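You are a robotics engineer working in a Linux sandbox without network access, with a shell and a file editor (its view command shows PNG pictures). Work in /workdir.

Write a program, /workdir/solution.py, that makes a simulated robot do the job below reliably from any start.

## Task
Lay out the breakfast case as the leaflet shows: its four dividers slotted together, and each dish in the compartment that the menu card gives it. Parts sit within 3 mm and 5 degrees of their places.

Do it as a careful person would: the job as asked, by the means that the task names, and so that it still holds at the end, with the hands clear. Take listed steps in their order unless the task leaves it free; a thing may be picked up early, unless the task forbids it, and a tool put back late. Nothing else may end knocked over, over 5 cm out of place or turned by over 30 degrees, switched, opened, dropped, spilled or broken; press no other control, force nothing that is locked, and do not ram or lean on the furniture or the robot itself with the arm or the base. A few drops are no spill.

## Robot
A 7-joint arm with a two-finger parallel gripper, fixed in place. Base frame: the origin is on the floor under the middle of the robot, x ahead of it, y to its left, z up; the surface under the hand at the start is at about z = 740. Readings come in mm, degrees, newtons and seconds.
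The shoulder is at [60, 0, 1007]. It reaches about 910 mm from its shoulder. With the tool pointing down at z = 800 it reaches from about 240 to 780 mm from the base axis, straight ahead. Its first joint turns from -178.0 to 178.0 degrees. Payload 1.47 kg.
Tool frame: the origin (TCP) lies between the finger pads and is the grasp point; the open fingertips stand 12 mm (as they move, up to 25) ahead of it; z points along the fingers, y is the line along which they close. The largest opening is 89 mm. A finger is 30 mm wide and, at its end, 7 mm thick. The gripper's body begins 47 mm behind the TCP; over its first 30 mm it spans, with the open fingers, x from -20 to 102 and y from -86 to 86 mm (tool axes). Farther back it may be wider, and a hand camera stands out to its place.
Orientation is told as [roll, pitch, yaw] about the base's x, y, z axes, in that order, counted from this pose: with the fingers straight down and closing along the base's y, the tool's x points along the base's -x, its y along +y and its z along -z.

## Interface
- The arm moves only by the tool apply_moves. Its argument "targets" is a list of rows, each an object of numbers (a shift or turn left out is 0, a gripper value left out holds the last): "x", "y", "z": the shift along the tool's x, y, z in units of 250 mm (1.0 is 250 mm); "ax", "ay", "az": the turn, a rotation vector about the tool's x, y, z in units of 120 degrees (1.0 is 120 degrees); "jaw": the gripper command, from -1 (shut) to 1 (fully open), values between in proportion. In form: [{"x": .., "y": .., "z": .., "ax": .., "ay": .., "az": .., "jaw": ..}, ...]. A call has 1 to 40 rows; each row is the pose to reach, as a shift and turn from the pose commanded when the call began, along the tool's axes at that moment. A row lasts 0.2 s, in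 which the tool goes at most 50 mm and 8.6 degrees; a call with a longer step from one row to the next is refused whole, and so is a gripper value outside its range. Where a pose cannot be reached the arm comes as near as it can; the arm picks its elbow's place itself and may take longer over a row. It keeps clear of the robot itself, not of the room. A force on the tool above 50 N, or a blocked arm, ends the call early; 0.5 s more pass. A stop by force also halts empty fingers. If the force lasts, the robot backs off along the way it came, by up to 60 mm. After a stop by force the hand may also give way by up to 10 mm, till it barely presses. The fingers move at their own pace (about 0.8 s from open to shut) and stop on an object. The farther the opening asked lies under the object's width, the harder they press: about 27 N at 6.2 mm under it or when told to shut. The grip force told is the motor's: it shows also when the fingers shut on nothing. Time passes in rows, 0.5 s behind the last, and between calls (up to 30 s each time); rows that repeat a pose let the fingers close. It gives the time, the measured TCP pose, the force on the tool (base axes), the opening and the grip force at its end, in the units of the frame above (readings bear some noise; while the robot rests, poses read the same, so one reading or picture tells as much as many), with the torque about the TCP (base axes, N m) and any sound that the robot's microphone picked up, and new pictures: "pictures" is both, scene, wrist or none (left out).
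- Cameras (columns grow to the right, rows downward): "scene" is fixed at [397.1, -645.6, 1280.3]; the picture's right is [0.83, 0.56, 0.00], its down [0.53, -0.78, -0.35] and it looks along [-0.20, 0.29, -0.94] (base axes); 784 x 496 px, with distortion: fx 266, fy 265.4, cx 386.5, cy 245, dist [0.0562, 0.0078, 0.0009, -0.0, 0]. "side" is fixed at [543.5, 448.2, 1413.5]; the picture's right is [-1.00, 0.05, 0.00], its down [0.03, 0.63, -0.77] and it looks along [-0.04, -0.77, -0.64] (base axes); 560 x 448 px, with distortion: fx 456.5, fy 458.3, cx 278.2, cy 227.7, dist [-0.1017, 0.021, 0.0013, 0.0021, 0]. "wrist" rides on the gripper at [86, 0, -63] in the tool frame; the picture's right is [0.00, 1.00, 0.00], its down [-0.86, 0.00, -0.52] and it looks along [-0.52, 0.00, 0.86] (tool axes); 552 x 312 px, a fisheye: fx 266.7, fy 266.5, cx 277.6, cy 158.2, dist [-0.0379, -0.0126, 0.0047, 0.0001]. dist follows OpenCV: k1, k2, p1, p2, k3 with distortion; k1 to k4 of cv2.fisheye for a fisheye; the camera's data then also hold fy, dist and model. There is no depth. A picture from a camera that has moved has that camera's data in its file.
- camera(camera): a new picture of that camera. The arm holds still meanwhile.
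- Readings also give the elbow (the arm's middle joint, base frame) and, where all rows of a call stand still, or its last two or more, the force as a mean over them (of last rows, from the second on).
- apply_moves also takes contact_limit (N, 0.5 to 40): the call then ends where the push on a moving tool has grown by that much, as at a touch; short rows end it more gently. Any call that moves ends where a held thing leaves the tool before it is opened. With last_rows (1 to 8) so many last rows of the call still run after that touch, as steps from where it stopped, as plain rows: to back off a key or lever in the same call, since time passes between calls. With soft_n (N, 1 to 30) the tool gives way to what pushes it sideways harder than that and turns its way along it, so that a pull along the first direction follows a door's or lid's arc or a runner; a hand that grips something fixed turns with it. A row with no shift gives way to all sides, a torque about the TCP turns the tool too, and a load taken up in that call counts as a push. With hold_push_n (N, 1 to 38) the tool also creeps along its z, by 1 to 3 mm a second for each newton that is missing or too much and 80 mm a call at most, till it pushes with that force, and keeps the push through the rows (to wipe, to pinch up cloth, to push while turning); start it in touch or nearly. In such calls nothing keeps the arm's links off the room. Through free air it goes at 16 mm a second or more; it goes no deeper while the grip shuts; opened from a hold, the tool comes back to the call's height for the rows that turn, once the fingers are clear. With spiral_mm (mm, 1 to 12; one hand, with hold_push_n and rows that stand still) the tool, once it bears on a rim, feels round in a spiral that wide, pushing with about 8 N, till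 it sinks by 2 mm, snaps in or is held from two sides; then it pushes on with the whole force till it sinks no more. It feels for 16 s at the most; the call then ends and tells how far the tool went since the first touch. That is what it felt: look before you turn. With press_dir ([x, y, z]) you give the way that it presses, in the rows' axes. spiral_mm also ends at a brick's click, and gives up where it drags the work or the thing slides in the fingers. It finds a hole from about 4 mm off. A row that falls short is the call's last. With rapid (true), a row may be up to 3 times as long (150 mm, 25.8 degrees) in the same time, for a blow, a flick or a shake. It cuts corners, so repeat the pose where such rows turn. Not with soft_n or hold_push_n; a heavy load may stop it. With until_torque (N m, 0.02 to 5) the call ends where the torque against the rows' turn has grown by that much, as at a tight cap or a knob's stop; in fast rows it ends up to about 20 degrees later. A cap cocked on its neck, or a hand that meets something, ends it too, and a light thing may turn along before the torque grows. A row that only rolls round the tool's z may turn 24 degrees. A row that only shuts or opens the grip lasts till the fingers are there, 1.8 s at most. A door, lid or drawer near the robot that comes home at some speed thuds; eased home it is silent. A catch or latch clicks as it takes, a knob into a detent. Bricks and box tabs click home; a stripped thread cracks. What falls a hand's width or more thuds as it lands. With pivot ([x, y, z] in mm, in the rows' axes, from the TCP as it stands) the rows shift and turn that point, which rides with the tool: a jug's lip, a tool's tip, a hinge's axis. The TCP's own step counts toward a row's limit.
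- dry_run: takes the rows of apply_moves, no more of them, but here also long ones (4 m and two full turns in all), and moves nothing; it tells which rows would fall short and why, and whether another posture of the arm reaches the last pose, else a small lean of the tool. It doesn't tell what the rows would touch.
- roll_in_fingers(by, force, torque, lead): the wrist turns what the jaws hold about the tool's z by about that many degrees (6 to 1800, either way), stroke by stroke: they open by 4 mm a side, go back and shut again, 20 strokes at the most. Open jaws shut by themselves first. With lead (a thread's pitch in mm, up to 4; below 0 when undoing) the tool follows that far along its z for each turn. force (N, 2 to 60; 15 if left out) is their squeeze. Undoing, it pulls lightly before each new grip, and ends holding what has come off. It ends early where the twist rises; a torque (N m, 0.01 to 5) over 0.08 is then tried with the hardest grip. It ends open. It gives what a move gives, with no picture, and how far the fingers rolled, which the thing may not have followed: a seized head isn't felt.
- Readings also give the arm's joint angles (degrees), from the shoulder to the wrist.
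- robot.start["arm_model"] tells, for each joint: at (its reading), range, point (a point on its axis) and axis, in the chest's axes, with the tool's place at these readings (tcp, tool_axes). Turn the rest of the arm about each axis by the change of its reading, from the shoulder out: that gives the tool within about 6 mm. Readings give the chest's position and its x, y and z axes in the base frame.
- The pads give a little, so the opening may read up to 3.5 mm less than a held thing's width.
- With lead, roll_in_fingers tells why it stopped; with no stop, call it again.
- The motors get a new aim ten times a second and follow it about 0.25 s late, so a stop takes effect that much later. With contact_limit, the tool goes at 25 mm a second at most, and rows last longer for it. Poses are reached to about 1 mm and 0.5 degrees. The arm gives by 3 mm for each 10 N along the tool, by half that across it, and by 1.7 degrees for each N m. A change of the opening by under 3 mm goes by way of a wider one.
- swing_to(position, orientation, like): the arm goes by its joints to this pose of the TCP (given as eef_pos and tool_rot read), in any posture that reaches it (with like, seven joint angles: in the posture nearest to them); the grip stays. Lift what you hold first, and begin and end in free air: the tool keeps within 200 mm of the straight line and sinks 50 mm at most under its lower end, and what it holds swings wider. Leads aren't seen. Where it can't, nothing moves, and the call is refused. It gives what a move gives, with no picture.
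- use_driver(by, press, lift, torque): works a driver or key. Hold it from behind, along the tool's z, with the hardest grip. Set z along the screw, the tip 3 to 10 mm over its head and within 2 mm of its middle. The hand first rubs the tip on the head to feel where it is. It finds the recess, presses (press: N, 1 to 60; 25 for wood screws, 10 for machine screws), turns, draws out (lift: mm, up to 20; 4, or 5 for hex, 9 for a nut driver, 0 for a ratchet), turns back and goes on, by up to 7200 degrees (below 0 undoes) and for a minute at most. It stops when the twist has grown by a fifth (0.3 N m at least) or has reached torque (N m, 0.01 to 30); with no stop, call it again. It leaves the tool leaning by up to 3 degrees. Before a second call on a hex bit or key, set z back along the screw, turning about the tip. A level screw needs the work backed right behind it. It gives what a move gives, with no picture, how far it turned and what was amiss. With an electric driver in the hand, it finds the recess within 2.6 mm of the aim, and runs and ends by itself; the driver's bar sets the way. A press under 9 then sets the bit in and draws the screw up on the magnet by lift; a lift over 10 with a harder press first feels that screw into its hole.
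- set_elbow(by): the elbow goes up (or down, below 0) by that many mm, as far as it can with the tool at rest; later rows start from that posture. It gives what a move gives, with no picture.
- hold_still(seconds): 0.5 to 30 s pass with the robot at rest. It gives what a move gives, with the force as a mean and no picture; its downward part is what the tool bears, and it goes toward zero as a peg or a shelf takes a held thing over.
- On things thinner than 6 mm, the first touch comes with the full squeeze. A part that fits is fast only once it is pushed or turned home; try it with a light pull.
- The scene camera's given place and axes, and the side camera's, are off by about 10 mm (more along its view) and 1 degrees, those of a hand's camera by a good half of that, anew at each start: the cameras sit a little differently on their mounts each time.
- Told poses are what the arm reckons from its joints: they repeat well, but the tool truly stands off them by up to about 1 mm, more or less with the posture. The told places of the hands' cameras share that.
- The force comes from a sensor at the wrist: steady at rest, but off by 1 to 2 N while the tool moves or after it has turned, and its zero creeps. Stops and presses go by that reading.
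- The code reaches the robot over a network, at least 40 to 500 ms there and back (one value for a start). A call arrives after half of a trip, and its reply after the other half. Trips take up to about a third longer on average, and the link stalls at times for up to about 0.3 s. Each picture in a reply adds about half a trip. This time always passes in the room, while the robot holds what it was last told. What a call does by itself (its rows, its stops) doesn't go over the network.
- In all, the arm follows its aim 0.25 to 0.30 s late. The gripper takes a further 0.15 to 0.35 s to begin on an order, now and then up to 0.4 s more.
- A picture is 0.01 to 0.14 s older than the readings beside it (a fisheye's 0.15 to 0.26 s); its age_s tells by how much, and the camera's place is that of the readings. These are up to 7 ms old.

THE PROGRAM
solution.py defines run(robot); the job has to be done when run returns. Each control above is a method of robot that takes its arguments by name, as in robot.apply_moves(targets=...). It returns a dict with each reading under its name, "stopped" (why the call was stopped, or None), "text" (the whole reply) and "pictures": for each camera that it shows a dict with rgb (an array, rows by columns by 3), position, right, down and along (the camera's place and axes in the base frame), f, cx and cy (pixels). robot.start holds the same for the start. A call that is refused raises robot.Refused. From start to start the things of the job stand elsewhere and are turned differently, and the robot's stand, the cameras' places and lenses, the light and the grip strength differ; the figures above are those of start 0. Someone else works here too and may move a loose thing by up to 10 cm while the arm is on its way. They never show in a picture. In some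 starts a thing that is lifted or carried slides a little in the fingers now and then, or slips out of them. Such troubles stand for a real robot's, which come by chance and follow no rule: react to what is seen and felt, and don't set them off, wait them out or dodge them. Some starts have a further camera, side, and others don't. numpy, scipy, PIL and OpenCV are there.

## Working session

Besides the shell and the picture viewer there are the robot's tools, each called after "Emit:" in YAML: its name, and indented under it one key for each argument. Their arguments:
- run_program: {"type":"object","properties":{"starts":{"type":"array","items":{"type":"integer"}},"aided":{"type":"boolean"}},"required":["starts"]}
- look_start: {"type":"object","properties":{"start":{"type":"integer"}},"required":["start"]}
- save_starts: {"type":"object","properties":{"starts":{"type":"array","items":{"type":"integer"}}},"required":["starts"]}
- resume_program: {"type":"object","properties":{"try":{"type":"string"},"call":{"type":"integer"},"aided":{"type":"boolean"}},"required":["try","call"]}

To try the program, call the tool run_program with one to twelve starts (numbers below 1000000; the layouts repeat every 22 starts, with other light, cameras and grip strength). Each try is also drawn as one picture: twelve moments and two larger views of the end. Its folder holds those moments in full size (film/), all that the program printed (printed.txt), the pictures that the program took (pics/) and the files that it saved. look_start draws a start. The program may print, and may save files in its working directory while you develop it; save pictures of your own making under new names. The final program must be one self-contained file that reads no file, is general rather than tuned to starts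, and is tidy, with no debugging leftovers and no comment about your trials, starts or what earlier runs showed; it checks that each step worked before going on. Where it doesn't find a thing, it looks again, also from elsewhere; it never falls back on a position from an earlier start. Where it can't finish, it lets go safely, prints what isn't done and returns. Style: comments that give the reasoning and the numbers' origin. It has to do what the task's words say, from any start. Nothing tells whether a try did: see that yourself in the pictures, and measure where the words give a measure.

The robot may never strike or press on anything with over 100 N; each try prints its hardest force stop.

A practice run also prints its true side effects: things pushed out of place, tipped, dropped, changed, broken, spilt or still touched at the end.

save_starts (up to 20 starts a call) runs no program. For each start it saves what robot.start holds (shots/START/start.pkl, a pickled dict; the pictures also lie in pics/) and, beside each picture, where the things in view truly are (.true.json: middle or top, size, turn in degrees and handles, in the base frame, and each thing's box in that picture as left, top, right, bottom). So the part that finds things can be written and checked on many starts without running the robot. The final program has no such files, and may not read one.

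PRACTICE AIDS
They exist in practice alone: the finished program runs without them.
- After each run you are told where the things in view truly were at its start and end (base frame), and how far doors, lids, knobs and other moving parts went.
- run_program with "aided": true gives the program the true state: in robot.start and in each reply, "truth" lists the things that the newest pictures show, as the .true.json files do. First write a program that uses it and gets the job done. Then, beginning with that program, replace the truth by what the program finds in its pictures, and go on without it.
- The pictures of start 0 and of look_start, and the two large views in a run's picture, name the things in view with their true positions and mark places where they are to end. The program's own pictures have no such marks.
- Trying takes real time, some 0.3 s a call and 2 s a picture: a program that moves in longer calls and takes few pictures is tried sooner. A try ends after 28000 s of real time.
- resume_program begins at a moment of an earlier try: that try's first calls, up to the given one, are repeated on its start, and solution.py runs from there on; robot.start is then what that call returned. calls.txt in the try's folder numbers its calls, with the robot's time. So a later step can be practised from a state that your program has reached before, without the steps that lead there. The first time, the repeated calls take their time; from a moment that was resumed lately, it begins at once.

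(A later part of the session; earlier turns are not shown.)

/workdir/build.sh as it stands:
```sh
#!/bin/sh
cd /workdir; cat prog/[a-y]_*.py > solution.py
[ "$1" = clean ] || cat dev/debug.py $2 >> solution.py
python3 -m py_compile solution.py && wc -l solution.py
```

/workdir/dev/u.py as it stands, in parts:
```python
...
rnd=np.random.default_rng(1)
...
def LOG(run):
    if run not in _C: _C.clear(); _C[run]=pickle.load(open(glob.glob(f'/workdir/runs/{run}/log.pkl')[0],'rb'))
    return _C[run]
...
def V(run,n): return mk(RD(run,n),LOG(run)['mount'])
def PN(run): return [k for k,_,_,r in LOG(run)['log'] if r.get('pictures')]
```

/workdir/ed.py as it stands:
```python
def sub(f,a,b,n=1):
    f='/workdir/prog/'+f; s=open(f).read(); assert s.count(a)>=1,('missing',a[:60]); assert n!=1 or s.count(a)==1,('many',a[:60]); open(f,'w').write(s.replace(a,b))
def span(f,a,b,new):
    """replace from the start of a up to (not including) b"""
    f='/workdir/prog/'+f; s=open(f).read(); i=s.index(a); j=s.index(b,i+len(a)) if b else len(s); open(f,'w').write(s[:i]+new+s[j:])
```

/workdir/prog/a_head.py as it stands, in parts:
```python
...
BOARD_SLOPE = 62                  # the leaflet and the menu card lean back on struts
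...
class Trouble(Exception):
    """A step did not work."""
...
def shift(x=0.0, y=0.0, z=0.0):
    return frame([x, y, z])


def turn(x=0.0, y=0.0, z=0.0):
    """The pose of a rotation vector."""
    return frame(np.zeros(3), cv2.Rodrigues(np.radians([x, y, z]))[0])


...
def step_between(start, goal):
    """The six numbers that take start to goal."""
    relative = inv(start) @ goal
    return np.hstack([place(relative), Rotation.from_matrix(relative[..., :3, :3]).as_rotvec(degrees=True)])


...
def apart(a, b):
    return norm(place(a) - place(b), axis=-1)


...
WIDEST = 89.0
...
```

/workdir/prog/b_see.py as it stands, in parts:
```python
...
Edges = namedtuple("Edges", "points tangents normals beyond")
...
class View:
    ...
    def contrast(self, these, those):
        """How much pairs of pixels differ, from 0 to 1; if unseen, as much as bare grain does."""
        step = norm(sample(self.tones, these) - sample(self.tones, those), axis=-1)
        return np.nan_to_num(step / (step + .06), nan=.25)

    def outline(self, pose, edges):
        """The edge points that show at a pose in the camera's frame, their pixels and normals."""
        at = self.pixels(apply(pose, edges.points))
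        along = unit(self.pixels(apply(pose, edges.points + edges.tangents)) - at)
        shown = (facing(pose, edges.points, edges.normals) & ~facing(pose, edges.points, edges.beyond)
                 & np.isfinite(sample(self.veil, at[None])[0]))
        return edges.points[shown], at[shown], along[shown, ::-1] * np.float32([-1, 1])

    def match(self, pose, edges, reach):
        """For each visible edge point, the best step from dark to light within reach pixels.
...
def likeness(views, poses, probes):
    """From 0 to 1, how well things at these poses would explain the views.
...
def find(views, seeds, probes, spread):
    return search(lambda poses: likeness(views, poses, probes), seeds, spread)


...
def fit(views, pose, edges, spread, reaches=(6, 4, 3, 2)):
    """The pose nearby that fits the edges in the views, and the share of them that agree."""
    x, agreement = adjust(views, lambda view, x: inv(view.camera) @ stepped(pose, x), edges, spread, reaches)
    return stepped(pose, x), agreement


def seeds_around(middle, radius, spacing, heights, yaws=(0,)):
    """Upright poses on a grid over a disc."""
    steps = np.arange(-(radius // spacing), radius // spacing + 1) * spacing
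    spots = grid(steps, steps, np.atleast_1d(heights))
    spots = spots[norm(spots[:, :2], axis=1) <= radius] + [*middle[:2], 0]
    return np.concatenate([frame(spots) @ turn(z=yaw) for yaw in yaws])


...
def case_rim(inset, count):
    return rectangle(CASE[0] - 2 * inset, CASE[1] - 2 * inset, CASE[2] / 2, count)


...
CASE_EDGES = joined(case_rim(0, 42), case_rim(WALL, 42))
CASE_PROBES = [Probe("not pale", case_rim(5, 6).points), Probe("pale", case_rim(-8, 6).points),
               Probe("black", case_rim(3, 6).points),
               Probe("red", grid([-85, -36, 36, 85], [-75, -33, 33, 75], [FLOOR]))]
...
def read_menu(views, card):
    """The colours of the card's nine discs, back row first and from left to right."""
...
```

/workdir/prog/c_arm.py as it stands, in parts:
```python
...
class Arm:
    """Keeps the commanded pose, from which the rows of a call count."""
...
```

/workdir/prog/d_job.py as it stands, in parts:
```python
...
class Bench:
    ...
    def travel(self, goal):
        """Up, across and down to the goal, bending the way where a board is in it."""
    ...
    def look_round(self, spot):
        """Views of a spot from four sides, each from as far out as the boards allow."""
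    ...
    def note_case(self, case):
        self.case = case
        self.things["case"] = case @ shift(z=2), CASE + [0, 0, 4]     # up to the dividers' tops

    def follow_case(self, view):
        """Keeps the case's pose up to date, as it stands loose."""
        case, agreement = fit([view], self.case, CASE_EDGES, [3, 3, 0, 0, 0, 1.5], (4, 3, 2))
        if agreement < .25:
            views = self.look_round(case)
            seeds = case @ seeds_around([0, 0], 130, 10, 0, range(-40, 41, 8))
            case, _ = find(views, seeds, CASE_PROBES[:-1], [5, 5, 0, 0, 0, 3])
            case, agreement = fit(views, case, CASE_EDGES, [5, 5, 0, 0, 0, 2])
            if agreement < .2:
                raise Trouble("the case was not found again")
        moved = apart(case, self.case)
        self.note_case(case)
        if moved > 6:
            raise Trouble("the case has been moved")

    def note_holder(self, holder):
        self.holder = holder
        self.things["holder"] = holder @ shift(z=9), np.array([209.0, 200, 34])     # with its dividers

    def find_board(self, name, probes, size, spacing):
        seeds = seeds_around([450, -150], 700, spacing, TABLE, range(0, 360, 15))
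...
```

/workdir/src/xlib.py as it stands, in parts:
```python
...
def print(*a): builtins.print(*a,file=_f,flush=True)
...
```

```bash
cd /workdir/dev; cat > f6.py <<'E'
from u import *
import re
G=[];B=[];M=[]
for R in sorted(glob.glob('/workdir/runs/011*')):
    txt=open(R+'/out.txt').read(); R=R.split('/')[-1]; L=LOG(R)
    card=L['things']['menu card'][0]@inv(turn(x=BOARD_SLOPE)@shift(0,108,-150)); M.append(read_menu([V(R,n) for n in PN(R)[:7]],card)[1])
    for n in map(int,re.findall(r'fit #(\d+)',txt)):
        v=V(R,n)
        def q(c):
            c2,a=fit([v],c,CASE_EDGES,[3,3,0,0,0,1.5],(4,3,2))
            return a,likeness([v],c2[None],CASE_PROBES[:-1])[0],fit([v],c2,case_rim(0,42),[.1,.1,0,0,0,.1],(2,))[1],apart(c2,L['case'])
        G.append(q(L['case']))
        for k in range(3):
            a=rnd.uniform(0,360) if k else rnd.choice([0,90,180,270])
            B.append(q(L['case']@turn(z=a)@shift(rnd.uniform(10,100))@turn(z=-a))+(k,))
G=np.array(G);B=np.array(B);B=B[B[:,3]>3]
print(np.round(M,2)); print(np.percentile(G,[0,1,5,50,100],0).round(2)); print(np.percentile(B[B[:,4]>0],[50,80,95,99],0).round(2)); print(np.percentile(B[B[:,4]==0],[50,80,95,99],0).round(2))
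E
python3 f6.py
```

```text
[0.68 0.27 0.43 0.51 0.4  0.57 0.57 0.56 0.53 0.68 0.39 0.81]
[[0.26 0.59 0.4  0.  ]
 [0.29 0.62 0.44 0.  ]
 [0.33 0.66 0.5  0.09]
 [0.5  0.79 0.72 0.48]
 [0.78 0.94 0.98 1.63]]
[[ 0.08  0.41  0.06 55.21  1.5 ]
 [ 0.17  0.5   0.16 80.18  2.  ]
 [ 0.25  0.58  0.33 94.39  2.  ]
 [ 0.36  0.69  0.49 98.13  2.  ]]
[[ 0.23  0.53  0.32 59.38  0.  ]
 [ 0.31  0.62  0.43 84.12  0.  ]
 [ 0.45  0.69  0.55 97.31  0.  ]
 [ 0.51  0.75  0.64 99.78  0.  ]]
```

```bash
cd /workdir/dev; cat > f6.py <<'E'
from u import *
import re
G=[];B=[];M=[]
S=seeds_around([0,0],110,7,0,(-8,0,8))
for R in sorted(glob.glob('/workdir/runs/011*')):
    txt=open(R+'/out.txt').read(); R=R.split('/')[-1]; L=LOG(R)
    for n in map(int,re.findall(r'fit #(\d+)',txt)):
        v=V(R,n)
        def q(c):
            c2,a=fit([v],c,CASE_EDGES,[3,3,0,0,0,1.5],(4,3,2))
            t=time.time(); r,l=find([v],c2@S,CASE_PROBES[:-1],[4,4,0,0,0,3]); r,b=fit([v],r,CASE_EDGES,[3,3,0,0,0,1.5],(4,3,2))
            far=apart(r,c2)>3
            return a,far*(b-a),far*(l-likeness([v],c2[None],CASE_PROBES[:-1])[0]),apart(c2,L['case']),time.time()-t
        G.append(q(L['case']))
        for k in range(1):
            a=rnd.uniform(0,360) if n%2 else rnd.choice([0,90,180,270])
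            B.append(q(L['case']@turn(z=a)@shift(rnd.uniform(10,100))@turn(z=-a)))
G=np.array(G);B=np.array(B);B=B[B[:,3]>3]
print(np.percentile(G,[0,50,95,99,100],0).round(2)); print(len(B),np.percentile(B[B[:,0]>.2],[0,2,5,10,50],0).round(2))
E
python3 f6.py
```

```text
[[ 0.26 -0.45  0.    0.    0.03]
 [ 0.5   0.    0.    0.48  0.03]
 [ 0.69 -0.    0.18  1.05  0.04]
 [ 0.75  0.01  0.21  1.48  0.04]
 [ 0.78  0.03  0.28  1.63  0.04]]
262 [[ 0.2  -0.46  0.15  4.83  0.02]
 [ 0.2  -0.4   0.16 12.31  0.03]
 [ 0.21 -0.25  0.19 13.05  0.03]
 [ 0.21 -0.12  0.21 17.37  0.03]
 [ 0.27  0.11  0.32 50.77  0.03]]
```

```bash
cd /workdir/dev; cat > f6.py <<'E'
from u import *
import re
G=[];B=[];M=[]
E=case_rim(0,42)
for R in sorted(glob.glob('/workdir/runs/011*')):
    txt=open(R+'/out.txt').read(); R=R.split('/')[-1]; L=LOG(R)
    for n in map(int,re.findall(r'fit #(\d+)',txt)):
        v=V(R,n)
        def q(c):
            c2,a=fit([v],c,CASE_EDGES,[3,3,0,0,0,1.5],(4,3,2))
            s=[];w=[]
            for k in range(4):
                e=Edges(*(p[k::4] for p in E)); t=v.match(inv(v.camera)@c2,e,2)[3]; s.append((t.sum()+3)/(len(t)+4))
                _,at,out=v.outline(inv(v.camera)@c2,e)
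                t=v.contrast((at-2*out)[None],(at+2*out)[None])[0] if len(at) else np.zeros(0); w.append((t.sum()+3)/(len(t)+4))
            return a,min(s),min(w),np.mean(w),apart(c2,L['case'])
        G.append(q(L['case']))
        for k in range(2):
            a=rnd.uniform(0,360)
            B.append(q(L['case']@turn(z=a)@shift(rnd.uniform(20,100))@turn(z=-a)))
G=np.array(G);B=np.array(B);B=B[B[:,-1]>3]
print(np.percentile(G,[0,1,5,50],0).round(2)); print(len(B),np.percentile(B,[50,80,90,95,99],0).round(2))
E
python3 f6.py
```

```text
[[0.26 0.22 0.47 0.73 0.  ]
 [0.29 0.24 0.53 0.74 0.  ]
 [0.33 0.29 0.63 0.76 0.09]
 [0.5  0.51 0.75 0.82 0.48]]
524 [[ 0.07  0.08  0.29  0.5  59.75]
 [ 0.15  0.11  0.4   0.58 85.79]
 [ 0.2   0.14  0.48  0.64 93.34]
 [ 0.25  0.16  0.55  0.68 96.29]
 [ 0.34  0.23  0.65  0.73 99.18]]
```

```bash
cd /workdir; cat > /tmp/e.py <<'E'
from ed import *
span('d_job.py','''    def follow_case(self, view):''','''    def note_holder''','''    def follow_case(self, view):
        """Keeps the case's pose up to date, as it stands loose."""
        before = self.case
        case, agreement = fit([view], before, CASE_EDGES, [3, 3, 0, 0, 0, 1.5], (4, 3, 2))
        _, at, out = view.outline(inv(view.camera) @ case, case_rim(0, 42))
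        # In its place, a quarter or more of the rim agrees, and its outer edge has a contrast of .8.
        if agreement < .22 or view.contrast(at[None] - 2 * out, at[None] + 2 * out).mean() < .68:
            views = self.look_round(before)
            self.travel(view.tool)
            seeds = before @ seeds_around([0, 0], 130, 7, 0, range(-40, 41, 5))
            case, _ = find(views, seeds, CASE_PROBES, [4, 4, 0, 0, 0, 2])
            case, _ = fit(views, case, case_rim(0, 42), [8, 8, 0, 0, 0, 3], (16, 10, 6, 4))
            case, agreement = fit(views, case, CASE_EDGES, [3, 3, 0, 0, 0, 1.5], (3, 2))
            if agreement < .22:
                raise Trouble("the case was not found again")
        self.note_case(case)
        if apart(case, before) > 6:
            raise Trouble("the case has been moved")

''')
E
python3 /tmp/e.py; ./build.sh
```

```text
1503 solution.py
```

Emit:
run_program:
  starts: [85,86]

```text
start 85: the program ran to its end; ended at 490 s after 273 calls; force stops 0; side effects: none; picture: runs/013_start85/film.png
truly, at the start (base frame, mm): black lacquer breakfast case middle [541.0, 115.0, 755.0], turned -96.0 degrees; long red divider middle [470.0, 367.0, 761.0], turned -92.0 degrees; short black divider middle [574.0, 364.0, 761.0], turned -92.0 degrees; long red divider middle [522.0, 366.0, 761.0], turned -92.0 degrees; short black divider middle [626.0, 363.0, 761.0], turned -92.0 degrees; brown dish middle [651.0, -196.0, 762.0], turned 27.0 degrees; white dish middle [657.0, -365.0, 762.0], turned -117.0 degrees; teal dish middle [550.0, -94.0, 762.0], turned -43.0 degrees; yellow dish middle [657.0, -73.0, 762.0], turned -19.0 degrees; blue dish middle [709.0, 56.0, 762.0], turned 166.0 degrees;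 pink dish middle [516.0, -212.0, 762.0], turned 111.0 degrees; purple dish middle [509.0, -345.0, 762.0], turned -101.0 degrees; orange dish middle [378.0, 31.0, 762.0], turned -112.0 degrees; green dish middle [403.0, -137.0, 762.0], turned -132.0 degrees; divider holder middle [548.0, 365.0, 748.0], turned -92.0 degrees
truly, at the end (base frame, mm): black lacquer breakfast case middle [541.0, 115.0, 755.0], turned -96.0 degrees; long red divider middle [574.0, 112.0, 761.0], turned -96.0 degrees; short black divider middle [537.0, 80.0, 761.0], turned 174.0 degrees; long red divider middle [508.0, 119.0, 761.0], turned -96.0 degrees; short black divider middle [545.0, 151.0, 761.0], turned 174.0 degrees; brown dish middle [484.0, 194.0, 770.0], turned 75.0 degrees; white dish middle [476.0, 122.0, 770.0], turned -52.0 degrees; teal dish middle [469.0, 50.0, 770.0], turned -24.0 degrees; yellow dish middle [548.0, 186.0, 770.0], turned -61.0 degrees; blue dish middle [542.0, 115.0, 770.0], turned -165.0 degrees; pink dish middle [534.0, 44.0, 770.0], turned 141.0 degrees; purple dish middle [615.0, 180.0, 770.0], turned -23.0 degrees; orange dish middle [607.0, 109.0, 770.0], turned -75.0 degrees; green dish middle [599.0, 37.0, 770.0], turned -102.0 degrees; divider holder middle [548.0, 365.0, 748.0], turned -92.0 degrees; leaflet middle [887.0, 122.0, 873.0], turned -92.0 degrees
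The breakfast case is laid out.

start 86: the program ran to its end; ended at 443 s after 269 calls; force stops 0; side effects: none; picture: runs/013_start86/film.png
truly, at the start (base frame, mm): black lacquer breakfast case middle [628.0, 122.0, 755.0], turned -93.0 degrees; long red divider middle [558.0, 446.0, 761.0], turned -106.0 degrees; short black divider middle [658.0, 417.0, 761.0], turned -106.0 degrees; long red divider middle [608.0, 432.0, 761.0], turned -106.0 degrees; short black divider middle [708.0, 402.0, 761.0], turned -106.0 degrees; brown dish middle [662.0, -332.0, 762.0], turned 128.0 degrees; white dish middle [733.0, -64.0, 762.0], turned 151.0 degrees; teal dish middle [401.0, 147.0, 762.0], turned -8.0 degrees; yellow dish middle [703.0, -195.0, 762.0], turned -2.0 degrees; blue dish middle [437.0, 0.0, 762.0], turned -141.0 degrees; pink dish middle [418.0, -131.0, 762.0], turned 161.0 degrees; purple dish middle [526.0, -301.0, 762.0], turned -177.0 degrees; orange dish middle [624.0, -50.0, 762.0], turned -149.0 degrees; green dish middle [616.0, -241.0, 762.0], turned -16.0 degrees
truly, at the end (base frame, mm): black lacquer breakfast case middle [628.0, 122.0, 755.0], turned -93.0 degrees; long red divider middle [661.0, 120.0, 761.0], turned -93.0 degrees; short black divider middle [626.0, 86.0, 761.0], turned 177.0 degrees; long red divider middle [595.0, 123.0, 761.0], turned -93.0 degrees; short black divider middle [629.0, 158.0, 761.0], turned 178.0 degrees; brown dish middle [566.0, 197.0, 770.0], turned 116.0 degrees; white dish middle [563.0, 124.0, 770.0], turned 115.0 degrees; teal dish middle [560.0, 53.0, 770.0], turned -26.0 degrees; yellow dish middle [631.0, 193.0, 770.0], turned -25.0 degrees; blue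 dish middle [628.0, 122.0, 770.0], turned 177.0 degrees; pink dish middle [626.0, 50.0, 770.0], turned -175.0 degrees; purple dish middle [698.0, 191.0, 770.0], turned -105.0 degrees; orange dish middle [695.0, 119.0, 770.0], turned -101.0 degrees; green dish middle [691.0, 47.0, 770.0], turned 14.0 degrees; divider holder middle [633.0, 424.0, 748.0], turned -106.0 degrees; leaflet middle [886.0, 193.0, 873.0], turned -90.0 degrees
The breakfast case is laid out.
```

```bash
cd /workdir; ls runs/013_start85; cd dev; python3 sum.py 013; grep -h -e "->" -e astray -e cost ../runs/013*/out.txt | tr '\n' ' '; grep -c look_round ../runs/013*/out.txt; df -h /workdir | tail -1
cat > drop2.py <<'E'


# practice: drop some things on the way
_rng = np.random.default_rng()
_follow = Arm.follow; _D = {'k': 0, 'when': None}
_PLAN = {'div': (int(_rng.integers(2)), 2 + int(_rng.integers(2))), 'dish': set(4 + _rng.choice(9, 4, replace=False))}
def _arm(cls):
    lay = cls.lay
    def g(self, again, *a):
        if not again:
            _D['when'] = int(_rng.choice([0, 1, 1])) if _D['k'] in _PLAN['dish'] else int(_rng.choice([1, 2, 2, 2])) if _D['k'] in _PLAN['div'] else None
            _D['k'] += 1
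        return lay(self, again, *a)
    cls.lay = g
_arm(Dividers); _arm(Dishes)
def _follow2(self, poses, **o):
    if len(self.load) and _D['when'] is not None:
        _D['when'] -= 1
        if _D['when'] < 0:
            _D['when'] = None
            n = len(poses); j = int(_rng.integers(max(1, min(2, n - 1)), n + 1)); poses = np.array(poses)[:j + 3]
            kick = _rng.choice([-1, 1]) * _rng.uniform(10, 30) * (self.opening > 30)
            poses = np.array([*poses, *[poses[-1]] * (j + 3 - len(poses))])
            if n < 6: poses = np.array([p @ shift(y=kick * max(0, i - j + 1)) for i, p in enumerate(poses)])
            rows = [dict(zip(("x", "y", "z", "ax", "ay", "az"), row), jaw=2 * (self.opening + 9 * (i >= j)) / WIDEST - 1) for i, row in enumerate((step_between(self.pose, poses) / np.repeat([250, 120], 3)).tolist())]
            self.reading = self.robot.apply_moves(targets=rows[:40]); self.pose = poses[:40][-1]; self.opening += 9
            self.load = np.zeros((0, 3))
            raise Trouble("DROP")
    return _follow(self, poses, **o)
Arm.follow = _follow2
E
cd ..; ./build.sh dbg dev/drop2.py
```

```text
calls.txt
film
film.png
log.pkl
out.txt
pics
printed.txt
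solution.py
013_start85 1111 menu0.48; astray [] max1.1; t489 cpu21
013_start86 1111 menu0.32; astray [] max1.6; t443 cpu22
    cost 601   -> -1.3     cost 636   -> -1.1     cost 674   -> -1.2     cost 714   -> -1.0   astray [] [0.5, 0.2, 0.7, 0.8, 0.8, 0.6, 1.1, 0.3, 0.7]     cost 715   -> 0.2     cost 742   -> -0.1     cost 771   -> 0.1     cost 803   -> 0.1   astray [] [0.4, 0.9, 0.6, 0.5, 0.4, 1.1, 0.9, 1.6, 0.9] ../runs/013_start85/out.txt:1
../runs/013_start86/out.txt:1
/dev/vda        252G  3.8G   78G   5% /
1533 solution.py
```

Emit:
run_program:
  starts: [87,88,89]
  aided: true

```text
start 87: the program ran to its end; ended at 591 s after 233 calls; force stops 0; side effects: none; picture: runs/014_start87/film.png
truly, at the start (base frame, mm): black lacquer breakfast case middle [438.0, 96.0, 755.0], turned 7.0 degrees; long red divider middle [444.0, 485.0, 761.0], turned -123.0 degrees; short black divider middle [530.0, 428.0, 761.0], turned -123.0 degrees; long red divider middle [487.0, 456.0, 761.0], turned -123.0 degrees; short black divider middle [574.0, 399.0, 761.0], turned -123.0 degrees; brown dish middle [459.0, -225.0, 762.0], turned 99.0 degrees; white dish middle [624.0, 75.0, 762.0], turned 63.0 degrees; teal dish middle [631.0, -49.0, 762.0], turned 5.0 degrees; yellow dish middle [721.0, -86.0, 762.0], turned -144.0 degrees; blue dish middle [627.0, 192.0, 762.0], turned -153.0 degrees; pink dish middle [352.0, -102.0, 762.0], turned 124.0 degrees; purple dish middle [582.0, -236.0, 762.0], turned -155.0 degrees; orange dish middle [733.0, 101.0, 762.0], turned 101.0 degrees; green dish middle [459.0, -90.0, 762.0], turned 138.0 degrees
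truly, at the end (base frame, mm): black lacquer breakfast case middle [438.0, 96.0, 755.0], turned 7.0 degrees; long red divider middle [434.0, 128.0, 761.0], turned -173.0 degrees; short black divider middle [531.0, 428.0, 761.0], turned -123.0 degrees; long red divider middle [517.0, 44.0, 773.0], turned -128.0 degrees; short black divider middle [574.0, 399.0, 761.0], turned -123.0 degrees; brown dish middle [459.0, -225.0, 762.0], turned 99.0 degrees; white dish middle [624.0, 75.0, 762.0], turned 63.0 degrees; teal dish middle [631.0, -49.0, 762.0], turned 5.0 degrees; yellow dish middle [721.0, -86.0, 762.0], turned -144.0 degrees; blue dish middle [627.0, 192.0, 762.0], turned -153.0 degrees; pink dish middle [352.0, -102.0, 762.0], turned 124.0 degrees; purple dish middle [582.0, -236.0, 762.0], turned -155.0 degrees; orange dish middle [733.0, 101.0, 762.0], turned 101.0 degrees; green dish middle [459.0, -90.0, 762.0], turned 138.0 degrees; menu card middle [894.0, -91.0, 834.0], turned -109.0 degrees
front long divider: DROP
front long divider: it slipped out of the fingers
solution.py:1133: UserWarning: Gimbal lock detected. Setting third angle to zero since it is not possible to uniquely determine all angles.
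  for cost, grip, hold in zip(awkwardness(grips, opening, self.solids()), grips, holds):
solution.py:1134: UserWarning: Gimbal lock detected. Setting third angle to zero since it is not possible to uniquely determine all angles.
  if reachable(overhead(grip @ shift(z=-30))):
front long divider: the fingers did not shut on it
front long divider: it did not go into its slot
front long divider: the fingers did not shut on it
Not done: front long divider, right short divider, left short divider, dishes

start 88: the program ran to its end; ended at 468 s after 201 calls; force stops 0; side effects: none; picture: runs/014_start88/film.png
truly, at the start (base frame, mm): black lacquer breakfast case middle [590.0, -328.0, 755.0], turned -135.0 degrees; long red divider middle [659.0, -31.0, 761.0], turned -147.0 degrees; short black divider middle [715.0, -119.0, 761.0], turned -147.0 degrees; long red divider middle [687.0, -75.0, 761.0], turned -147.0 degrees; short black divider middle [744.0, -162.0, 761.0], turned -147.0 degrees; brown dish middle [404.0, -551.0, 762.0], turned -64.0 degrees; white dish middle [507.0, -590.0, 762.0], turned -65.0 degrees; teal dish middle [335.0, -289.0, 762.0], turned -97.0 degrees; yellow dish middle [128.0, -558.0, 762.0], turned -108.0 degrees; blue dish middle [412.0, -415.0, 762.0], turned 42.0 degrees; pink dish middle [205.0, -382.0, 762.0], turned -85.0 degrees; purple dish middle [283.0, -444.0, 762.0], turned 142.0 degrees; orange dish middle [454.0, -190.0, 762.0], turned -150.0 degrees; green dish middle [252.0, -662.0, 762.0], turned 166.0 degrees; divider holder middle [701.0, -97.0, 748.0], turned -147.0 degrees
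truly, at the end (base frame, mm): black lacquer breakfast case middle [590.0, -328.0, 755.0], turned -135.0 degrees; long red divider middle [613.0, -350.0, 761.0], turned -135.0 degrees; short black divider middle [715.0, -119.0, 761.0], turned -147.0 degrees; long red divider middle [596.0, -235.0, 773.0], turned -177.0 degrees; short black divider middle [744.0, -162.0, 761.0], turned -147.0 degrees; brown dish middle [404.0, -551.0, 762.0], turned -64.0 degrees; white dish middle [507.0, -590.0, 762.0], turned -65.0 degrees; teal dish middle [335.0, -289.0, 762.0], turned -97.0 degrees; yellow dish middle [128.0, -558.0, 762.0], turned -108.0 degrees; blue dish middle [412.0, -415.0, 762.0], turned 42.0 degrees; pink dish middle [205.0, -382.0, 762.0], turned -85.0 degrees; purple dish middle [283.0, -444.0, 762.0], turned 142.0 degrees; orange dish middle [454.0, -190.0, 762.0], turned -150.0 degrees; green dish middle [252.0, -662.0, 762.0], turned 166.0 degrees; divider holder middle [701.0, -97.0, 748.0], turned -147.0 degrees; leaflet middle [775.0, -552.0, 873.0], turned -137.0 degrees
front long divider: DROP
front long divider: the fingers did not shut on it
solution.py:1133: UserWarning: Gimbal lock detected. Setting third angle to zero since it is not possible to uniquely determine all angles.
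  for cost, grip, hold in zip(awkwardness(grips, opening, self.solids()), grips, holds):
solution.py:1134: UserWarning: Gimbal lock detected. Setting third angle to zero since it is not possible to uniquely determine all angles.
  if reachable(overhead(grip @ shift(z=-30))):
front long divider: the fingers did not shut on it
front long divider: it did not go into its slot
front long divider: the fingers did not shut on it
Not done: front long divider, right short divider, left short divider, dishes

start 89: the program ran to its end; ended at 436 s after 221 calls; force stops 0; side effects: none; picture: runs/014_start89/film.png
truly, at the start (base frame, mm): black lacquer breakfast case middle [527.0, 117.0, 755.0], turned -5.0 degrees; long red divider middle [400.0, 383.0, 761.0], turned -101.0 degrees; short black divider middle [502.0, 363.0, 761.0], turned -101.0 degrees; long red divider middle [451.0, 373.0, 761.0], turned -101.0 degrees; short black divider middle [553.0, 353.0, 761.0], turned -101.0 degrees; brown dish middle [586.0, -246.0, 762.0], turned -160.0 degrees; white dish middle [347.0, -167.0, 762.0], turned -30.0 degrees; teal dish middle [362.0, -19.0, 762.0], turned 84.0 degrees; yellow dish middle [695.0, -262.0, 762.0], turned 110.0 degrees; blue dish middle [482.0, -85.0, 762.0], turned -74.0 degrees; pink dish middle [708.0, -147.0, 762.0], turned -91.0 degrees; purple dish middle [497.0, -243.0, 762.0], turned 154.0 degrees; orange dish middle [707.0, -37.0, 762.0], turned 86.0 degrees; green dish middle [629.0, -128.0, 762.0], turned -160.0 degrees; divider holder middle [476.0, 368.0, 748.0], turned -101.0 degrees
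truly, at the end (base frame, mm): black lacquer breakfast case middle [527.0, 117.0, 755.0], turned -6.0 degrees; long red divider middle [530.0, 150.0, 761.0], turned 174.0 degrees; short black divider middle [563.0, 113.0, 761.0], turned -96.0 degrees; long red divider middle [524.0, 84.0, 761.0], turned 174.0 degrees; short black divider middle [491.0, 120.0, 761.0], turned -96.0 degrees; brown dish middle [586.0, -246.0, 762.0], turned -160.0 degrees; white dish middle [347.0, -167.0, 762.0], turned -30.0 degrees; teal dish middle [362.0, -19.0, 762.0], turned 84.0 degrees; yellow dish middle [695.0, -262.0, 762.0], turned 110.0 degrees; blue dish middle [482.0, -85.0, 762.0], turned -74.0 degrees; pink dish middle [708.0, -147.0, 762.0], turned -91.0 degrees; purple dish middle [497.0, -243.0, 762.0], turned 154.0 degrees; orange dish middle [707.0, -37.0, 762.0], turned 86.0 degrees; green dish middle [604.0, 110.0, 772.0], turned -103.0 degrees; leaflet middle [874.0, 173.0, 873.0], turned -95.0 degrees; divider holder middle [476.0, 368.0, 748.0], turned -101.0 degrees
back long divider: DROP
right short divider: DROP
green dish: DROP
EXC elf.bench.obstacles(colour, "case" * in_case))
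                                                                     ~~~~~~~^~~~~~~~~
TypeError: can't multiply sequence by non-int of type 'numpy.bool'
```

```bash
cd /workdir; cat > dev/lg.sh <<'E'
#!/bin/sh
# lg.sh run pattern nlines
grep -m1 -A$3 -e "$2" /workdir/runs/$1/out.txt | sed -E 's/ +/ /g; s/\[ /[/g; s/stopped in row ([0-9]+): the force.*by/STOP\1/; s/ cpu[0-9]+//; s/ M \[[^]]*\]//; s/\. / /g; s/\.\]/]/g' | cut -c1-150
E
chmod +x dev/lg.sh; dev/lg.sh 014_start87 DROP 78 | grep -v -e "^ find #" -e look_round -e let_go -e "^recover"; echo; dev/lg.sh 014_start88 DROP 36
```

```text
 TROUBLE in slot_in DROP
lay red #60 [9, 438, 865, 2, 0, 10]
count #60 [9, 438, 865, 2, 0, 10]
 trace #70 [508 442 748] [-1 1 0 0 0 0.1] q0.60 divider h err [0.9 -0.8 0 ] -0.4 tilt 0
 filled [2, 3]
 find_fallen_divider #79 [473 66 775] t7 q0.59 long red err [-1.1 -0.5 1.5] 0.2 tilt 7
put_away red #79 [2, 391, 930, 128, 0, 0]
 #82 t190 [476.1, 66.6, 829.7] F [0.1, -0.5, 0.0] w 19.6 
 #83 t192 [480.9, 67.3, 800.3] F [-0.3, 0.3, -0.1] w 19.6 
 #86 t198 [512.4, 237.4, 864.2] F [-1.4, 1.5, -0.1] w 0.0 stopped in row 9: the held thing left the tool; th 
 TROUBLE in put_away it slipped out of the fingers
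lay red #87 [28, 511, 864, -1, 0, 4]
count #87 [28, 511, 864, -1, 0, 4]
 trace #98 [508 441 748] [-1.9 0.6 0 0 0 0 ] q0.60 divider h err [1.3 -0.9 0 ] -0.5 tilt 0
 filled [2, 3]
 find_fallen_divider #107 [479 190 783] t138 q0.40 
 find_fallen_divider #117 [508 127 776] t105 q0.67 long red err [-0.5 2.3 -0.4] -0.0 tilt 105
prop_up red #117 [6, 344, 930, 127, 0, 0]
 #121 t295 [508.4, 120.9, 795.5] F [0.4, 0.6, 0.2] w 45.9 
put #122 [15, 464, 796, -32, 15, 12]
 #125 t304 [531.9, 30.7, 795.2] F [0.3, -0.1, 0.5] w 25.9 stopped in row 13: the force on the tool changed b 
 find_fallen_divider #137 [532 31 774] t92 q0.64 long red err [-0.6 1.4 -0 ] 0.1 tilt 90
put_away red #137 [-3, 426, 930, 128, 0, 0]
 #140 t349 [532.1, -39.4, 811.5] F [-0.1, 0.2, 0.1] w 48.1 
 #141 t351 [511.9, -24.4, 795.2] F [-0.1, -0.1, 0.4] w 48.1 
 TROUBLE in put_away the fingers did not shut on it
lay red #144 [-3, 453, 865, -55, 57, -1]
count #144 [-3, 453, 865, -55, 57, -1]
 trace #155 [508 442 748] [-1.4 0.5 0 0 0 0 ] q0.59 divider h err [0.9 -0.8 0 ] -0.5 tilt 0
 filled [2, 3]
 find_fallen_divider #165 [525 35 774] t94 q0.60 long red err [-0.8 1.3 -0.6] -0.3 tilt 90
put_away red #165 [4, 406, 930, -128, 0, 0]
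 #168 t422 [504.6, -45.7, 809.5] F [0.2, 0.2, 0.0] w 48.1 
 #169 t424 [486.9, -26.7, 794.2] F [-0.5, -0.4, -0.3] w 48.1 
lower #172 [51, 548, 865, -5, 0, 0]
 #174 t436 [404.6, 427.0, 802.1] F [-0.1, -0.5, 0.9] w 5.9 STOP7 
 #176 t441 [406.1, 425.3, 794.1] F [0.4, -0.2, 1.0] w 5.9 stopped in row 11: the force on the tool changed b 
 #178 t444 [403.2, 428.2, 801.9] F [-0.2, -0.1, 1.2] w 5.9 STOP7 
 #180 t448 [406.6, 424.5, 794.0] F [-0.6, 0.6, 0.5] w 5.9 stopped in row 10: the force on the tool changed b 
 #182 t452 [400.7, 428.7, 802.2] F [0.1, -0.1, 0.7] w 5.9 STOP7 
 TROUBLE in lower it did not go into its slot
put #182 [52, 547, 802, -5, 0, 0]
 #185 t462 [487.4, -26.7, 794.7] F [0.6, 0.2, -0.4] w 5.9 stopped in row 14: the force on the tool changed b 
lay red #187 [-4, 428, 865, -47, 59, 0]
count #187 [-4, 428, 865, -47, 59, 0]
 trace #198 [508 442 748] [-1.6 0.6 0 0 0 0.2] q0.60 divider h err [0.8 -0.8 0 ] -0.5 tilt 0

 TROUBLE in slot_in DROP
let_go #57 [-24, 610, 865, -68, 0, 10]
lay red #57 [-24, 610, 865, -68, 0, 10]
recover red #57 [-24, 610, 865, -68, 0, 10]
count #57 [-24, 610, 865, -68, 0, 10]
look_round #57 [-24, 610, 865, -68, 0, 10]
 find #68 [705 -94 748] t0 q0.89 divider h err [-4.9 -0.3 0 ] -0.3 tilt 0
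 trace #68 [701 -97 748] [4.6 0.1 0 0 0 0.2] q0.61 divider h err [-0.4 -0.2 0 ] -0.0 tilt 0
 find #68 [644 -48 761] t0 q0.10 
 find #68 [673 -87 761] t0 q0.10 divider h err [17.4 -24 13 ] 1.6 tilt 0
 find #68 [715 -120 761] t0 q0.85 short bla err [0.8 0.7 0 ] -1.2 tilt 0
 find #68 [743 -163 761] t0 q0.82 short bla err [1.7 0.1 0 ] -1.1 tilt 0
 filled [2, 3]
look_round #68 [-13, 600, 930, 130, 0, 0]
 find_fallen_divider #78 [593 -238 780] t42 q0.50 long red err [-30.4 8.9 -0.9] 0.0 tilt 12
put_away red #78 [-19, 563, 930, -130, 0, 0]
 #81 t176 [603.9, -251.4, 832.9] F [0.0, -0.2, -0.1] w 34.0 
 #82 t178 [600.7, -238.8, 805.4] F [0.1, -0.1, -0.1] w 34.0 
 TROUBLE in put_away the fingers did not shut on it
let_go #84 [-24, 591, 806, -67, 22, 12]
lay red #85 [-24, 591, 865, -67, 22, 12]
recover red #85 [-24, 591, 865, -67, 22, 12]
count #85 [-24, 591, 865, -67, 22, 12]
look_round #85 [-24, 591, 865, -67, 22, 12]
 find #95 [701 -97 748] t0 q0.87 divider h err [-0 0.2 0 ] -0.8 tilt 0
 trace #95 [701 -97 748] [-0 -0.6 0 0 0 0.6] q0.61 divider h err [-0.1 -0.4 0 ] -0.2 tilt 0
 find #95 [646 -44 761] t0 q0.10 
 find #95 [678 -83 761] t0 q0.10 divider h err [10.7 -24.3 13 ] 2.1 tilt 0
 find #95 [716 -119 761] t0 q0.81 short bla err [-1.3 0.3 0 ] -1.4 tilt 0
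 find #95 [744 -162 761] t0 q0.85 short bla err [0.2 0.4 0 ] -0.5 tilt 0
 filled [2, 3]
look_round #95 [-13, 601, 930, 130, 0, 0]
 find_fallen_divider #105 [614 -219 773] t76 q0.66 long red err [0.4 -2.3 0.8] 0.1 tilt 89
prop_up red #105 [-19, 544, 930, -130, 0, 0]
 #108 t241 [602.6, -233.8, 791.0] F [0.3, -0.1, -0.1] w 46.4 
 TROUBLE in prop_up the fingers did not shut on it
let_go #110 [-23, 591, 791, -64, 14, 10]
```

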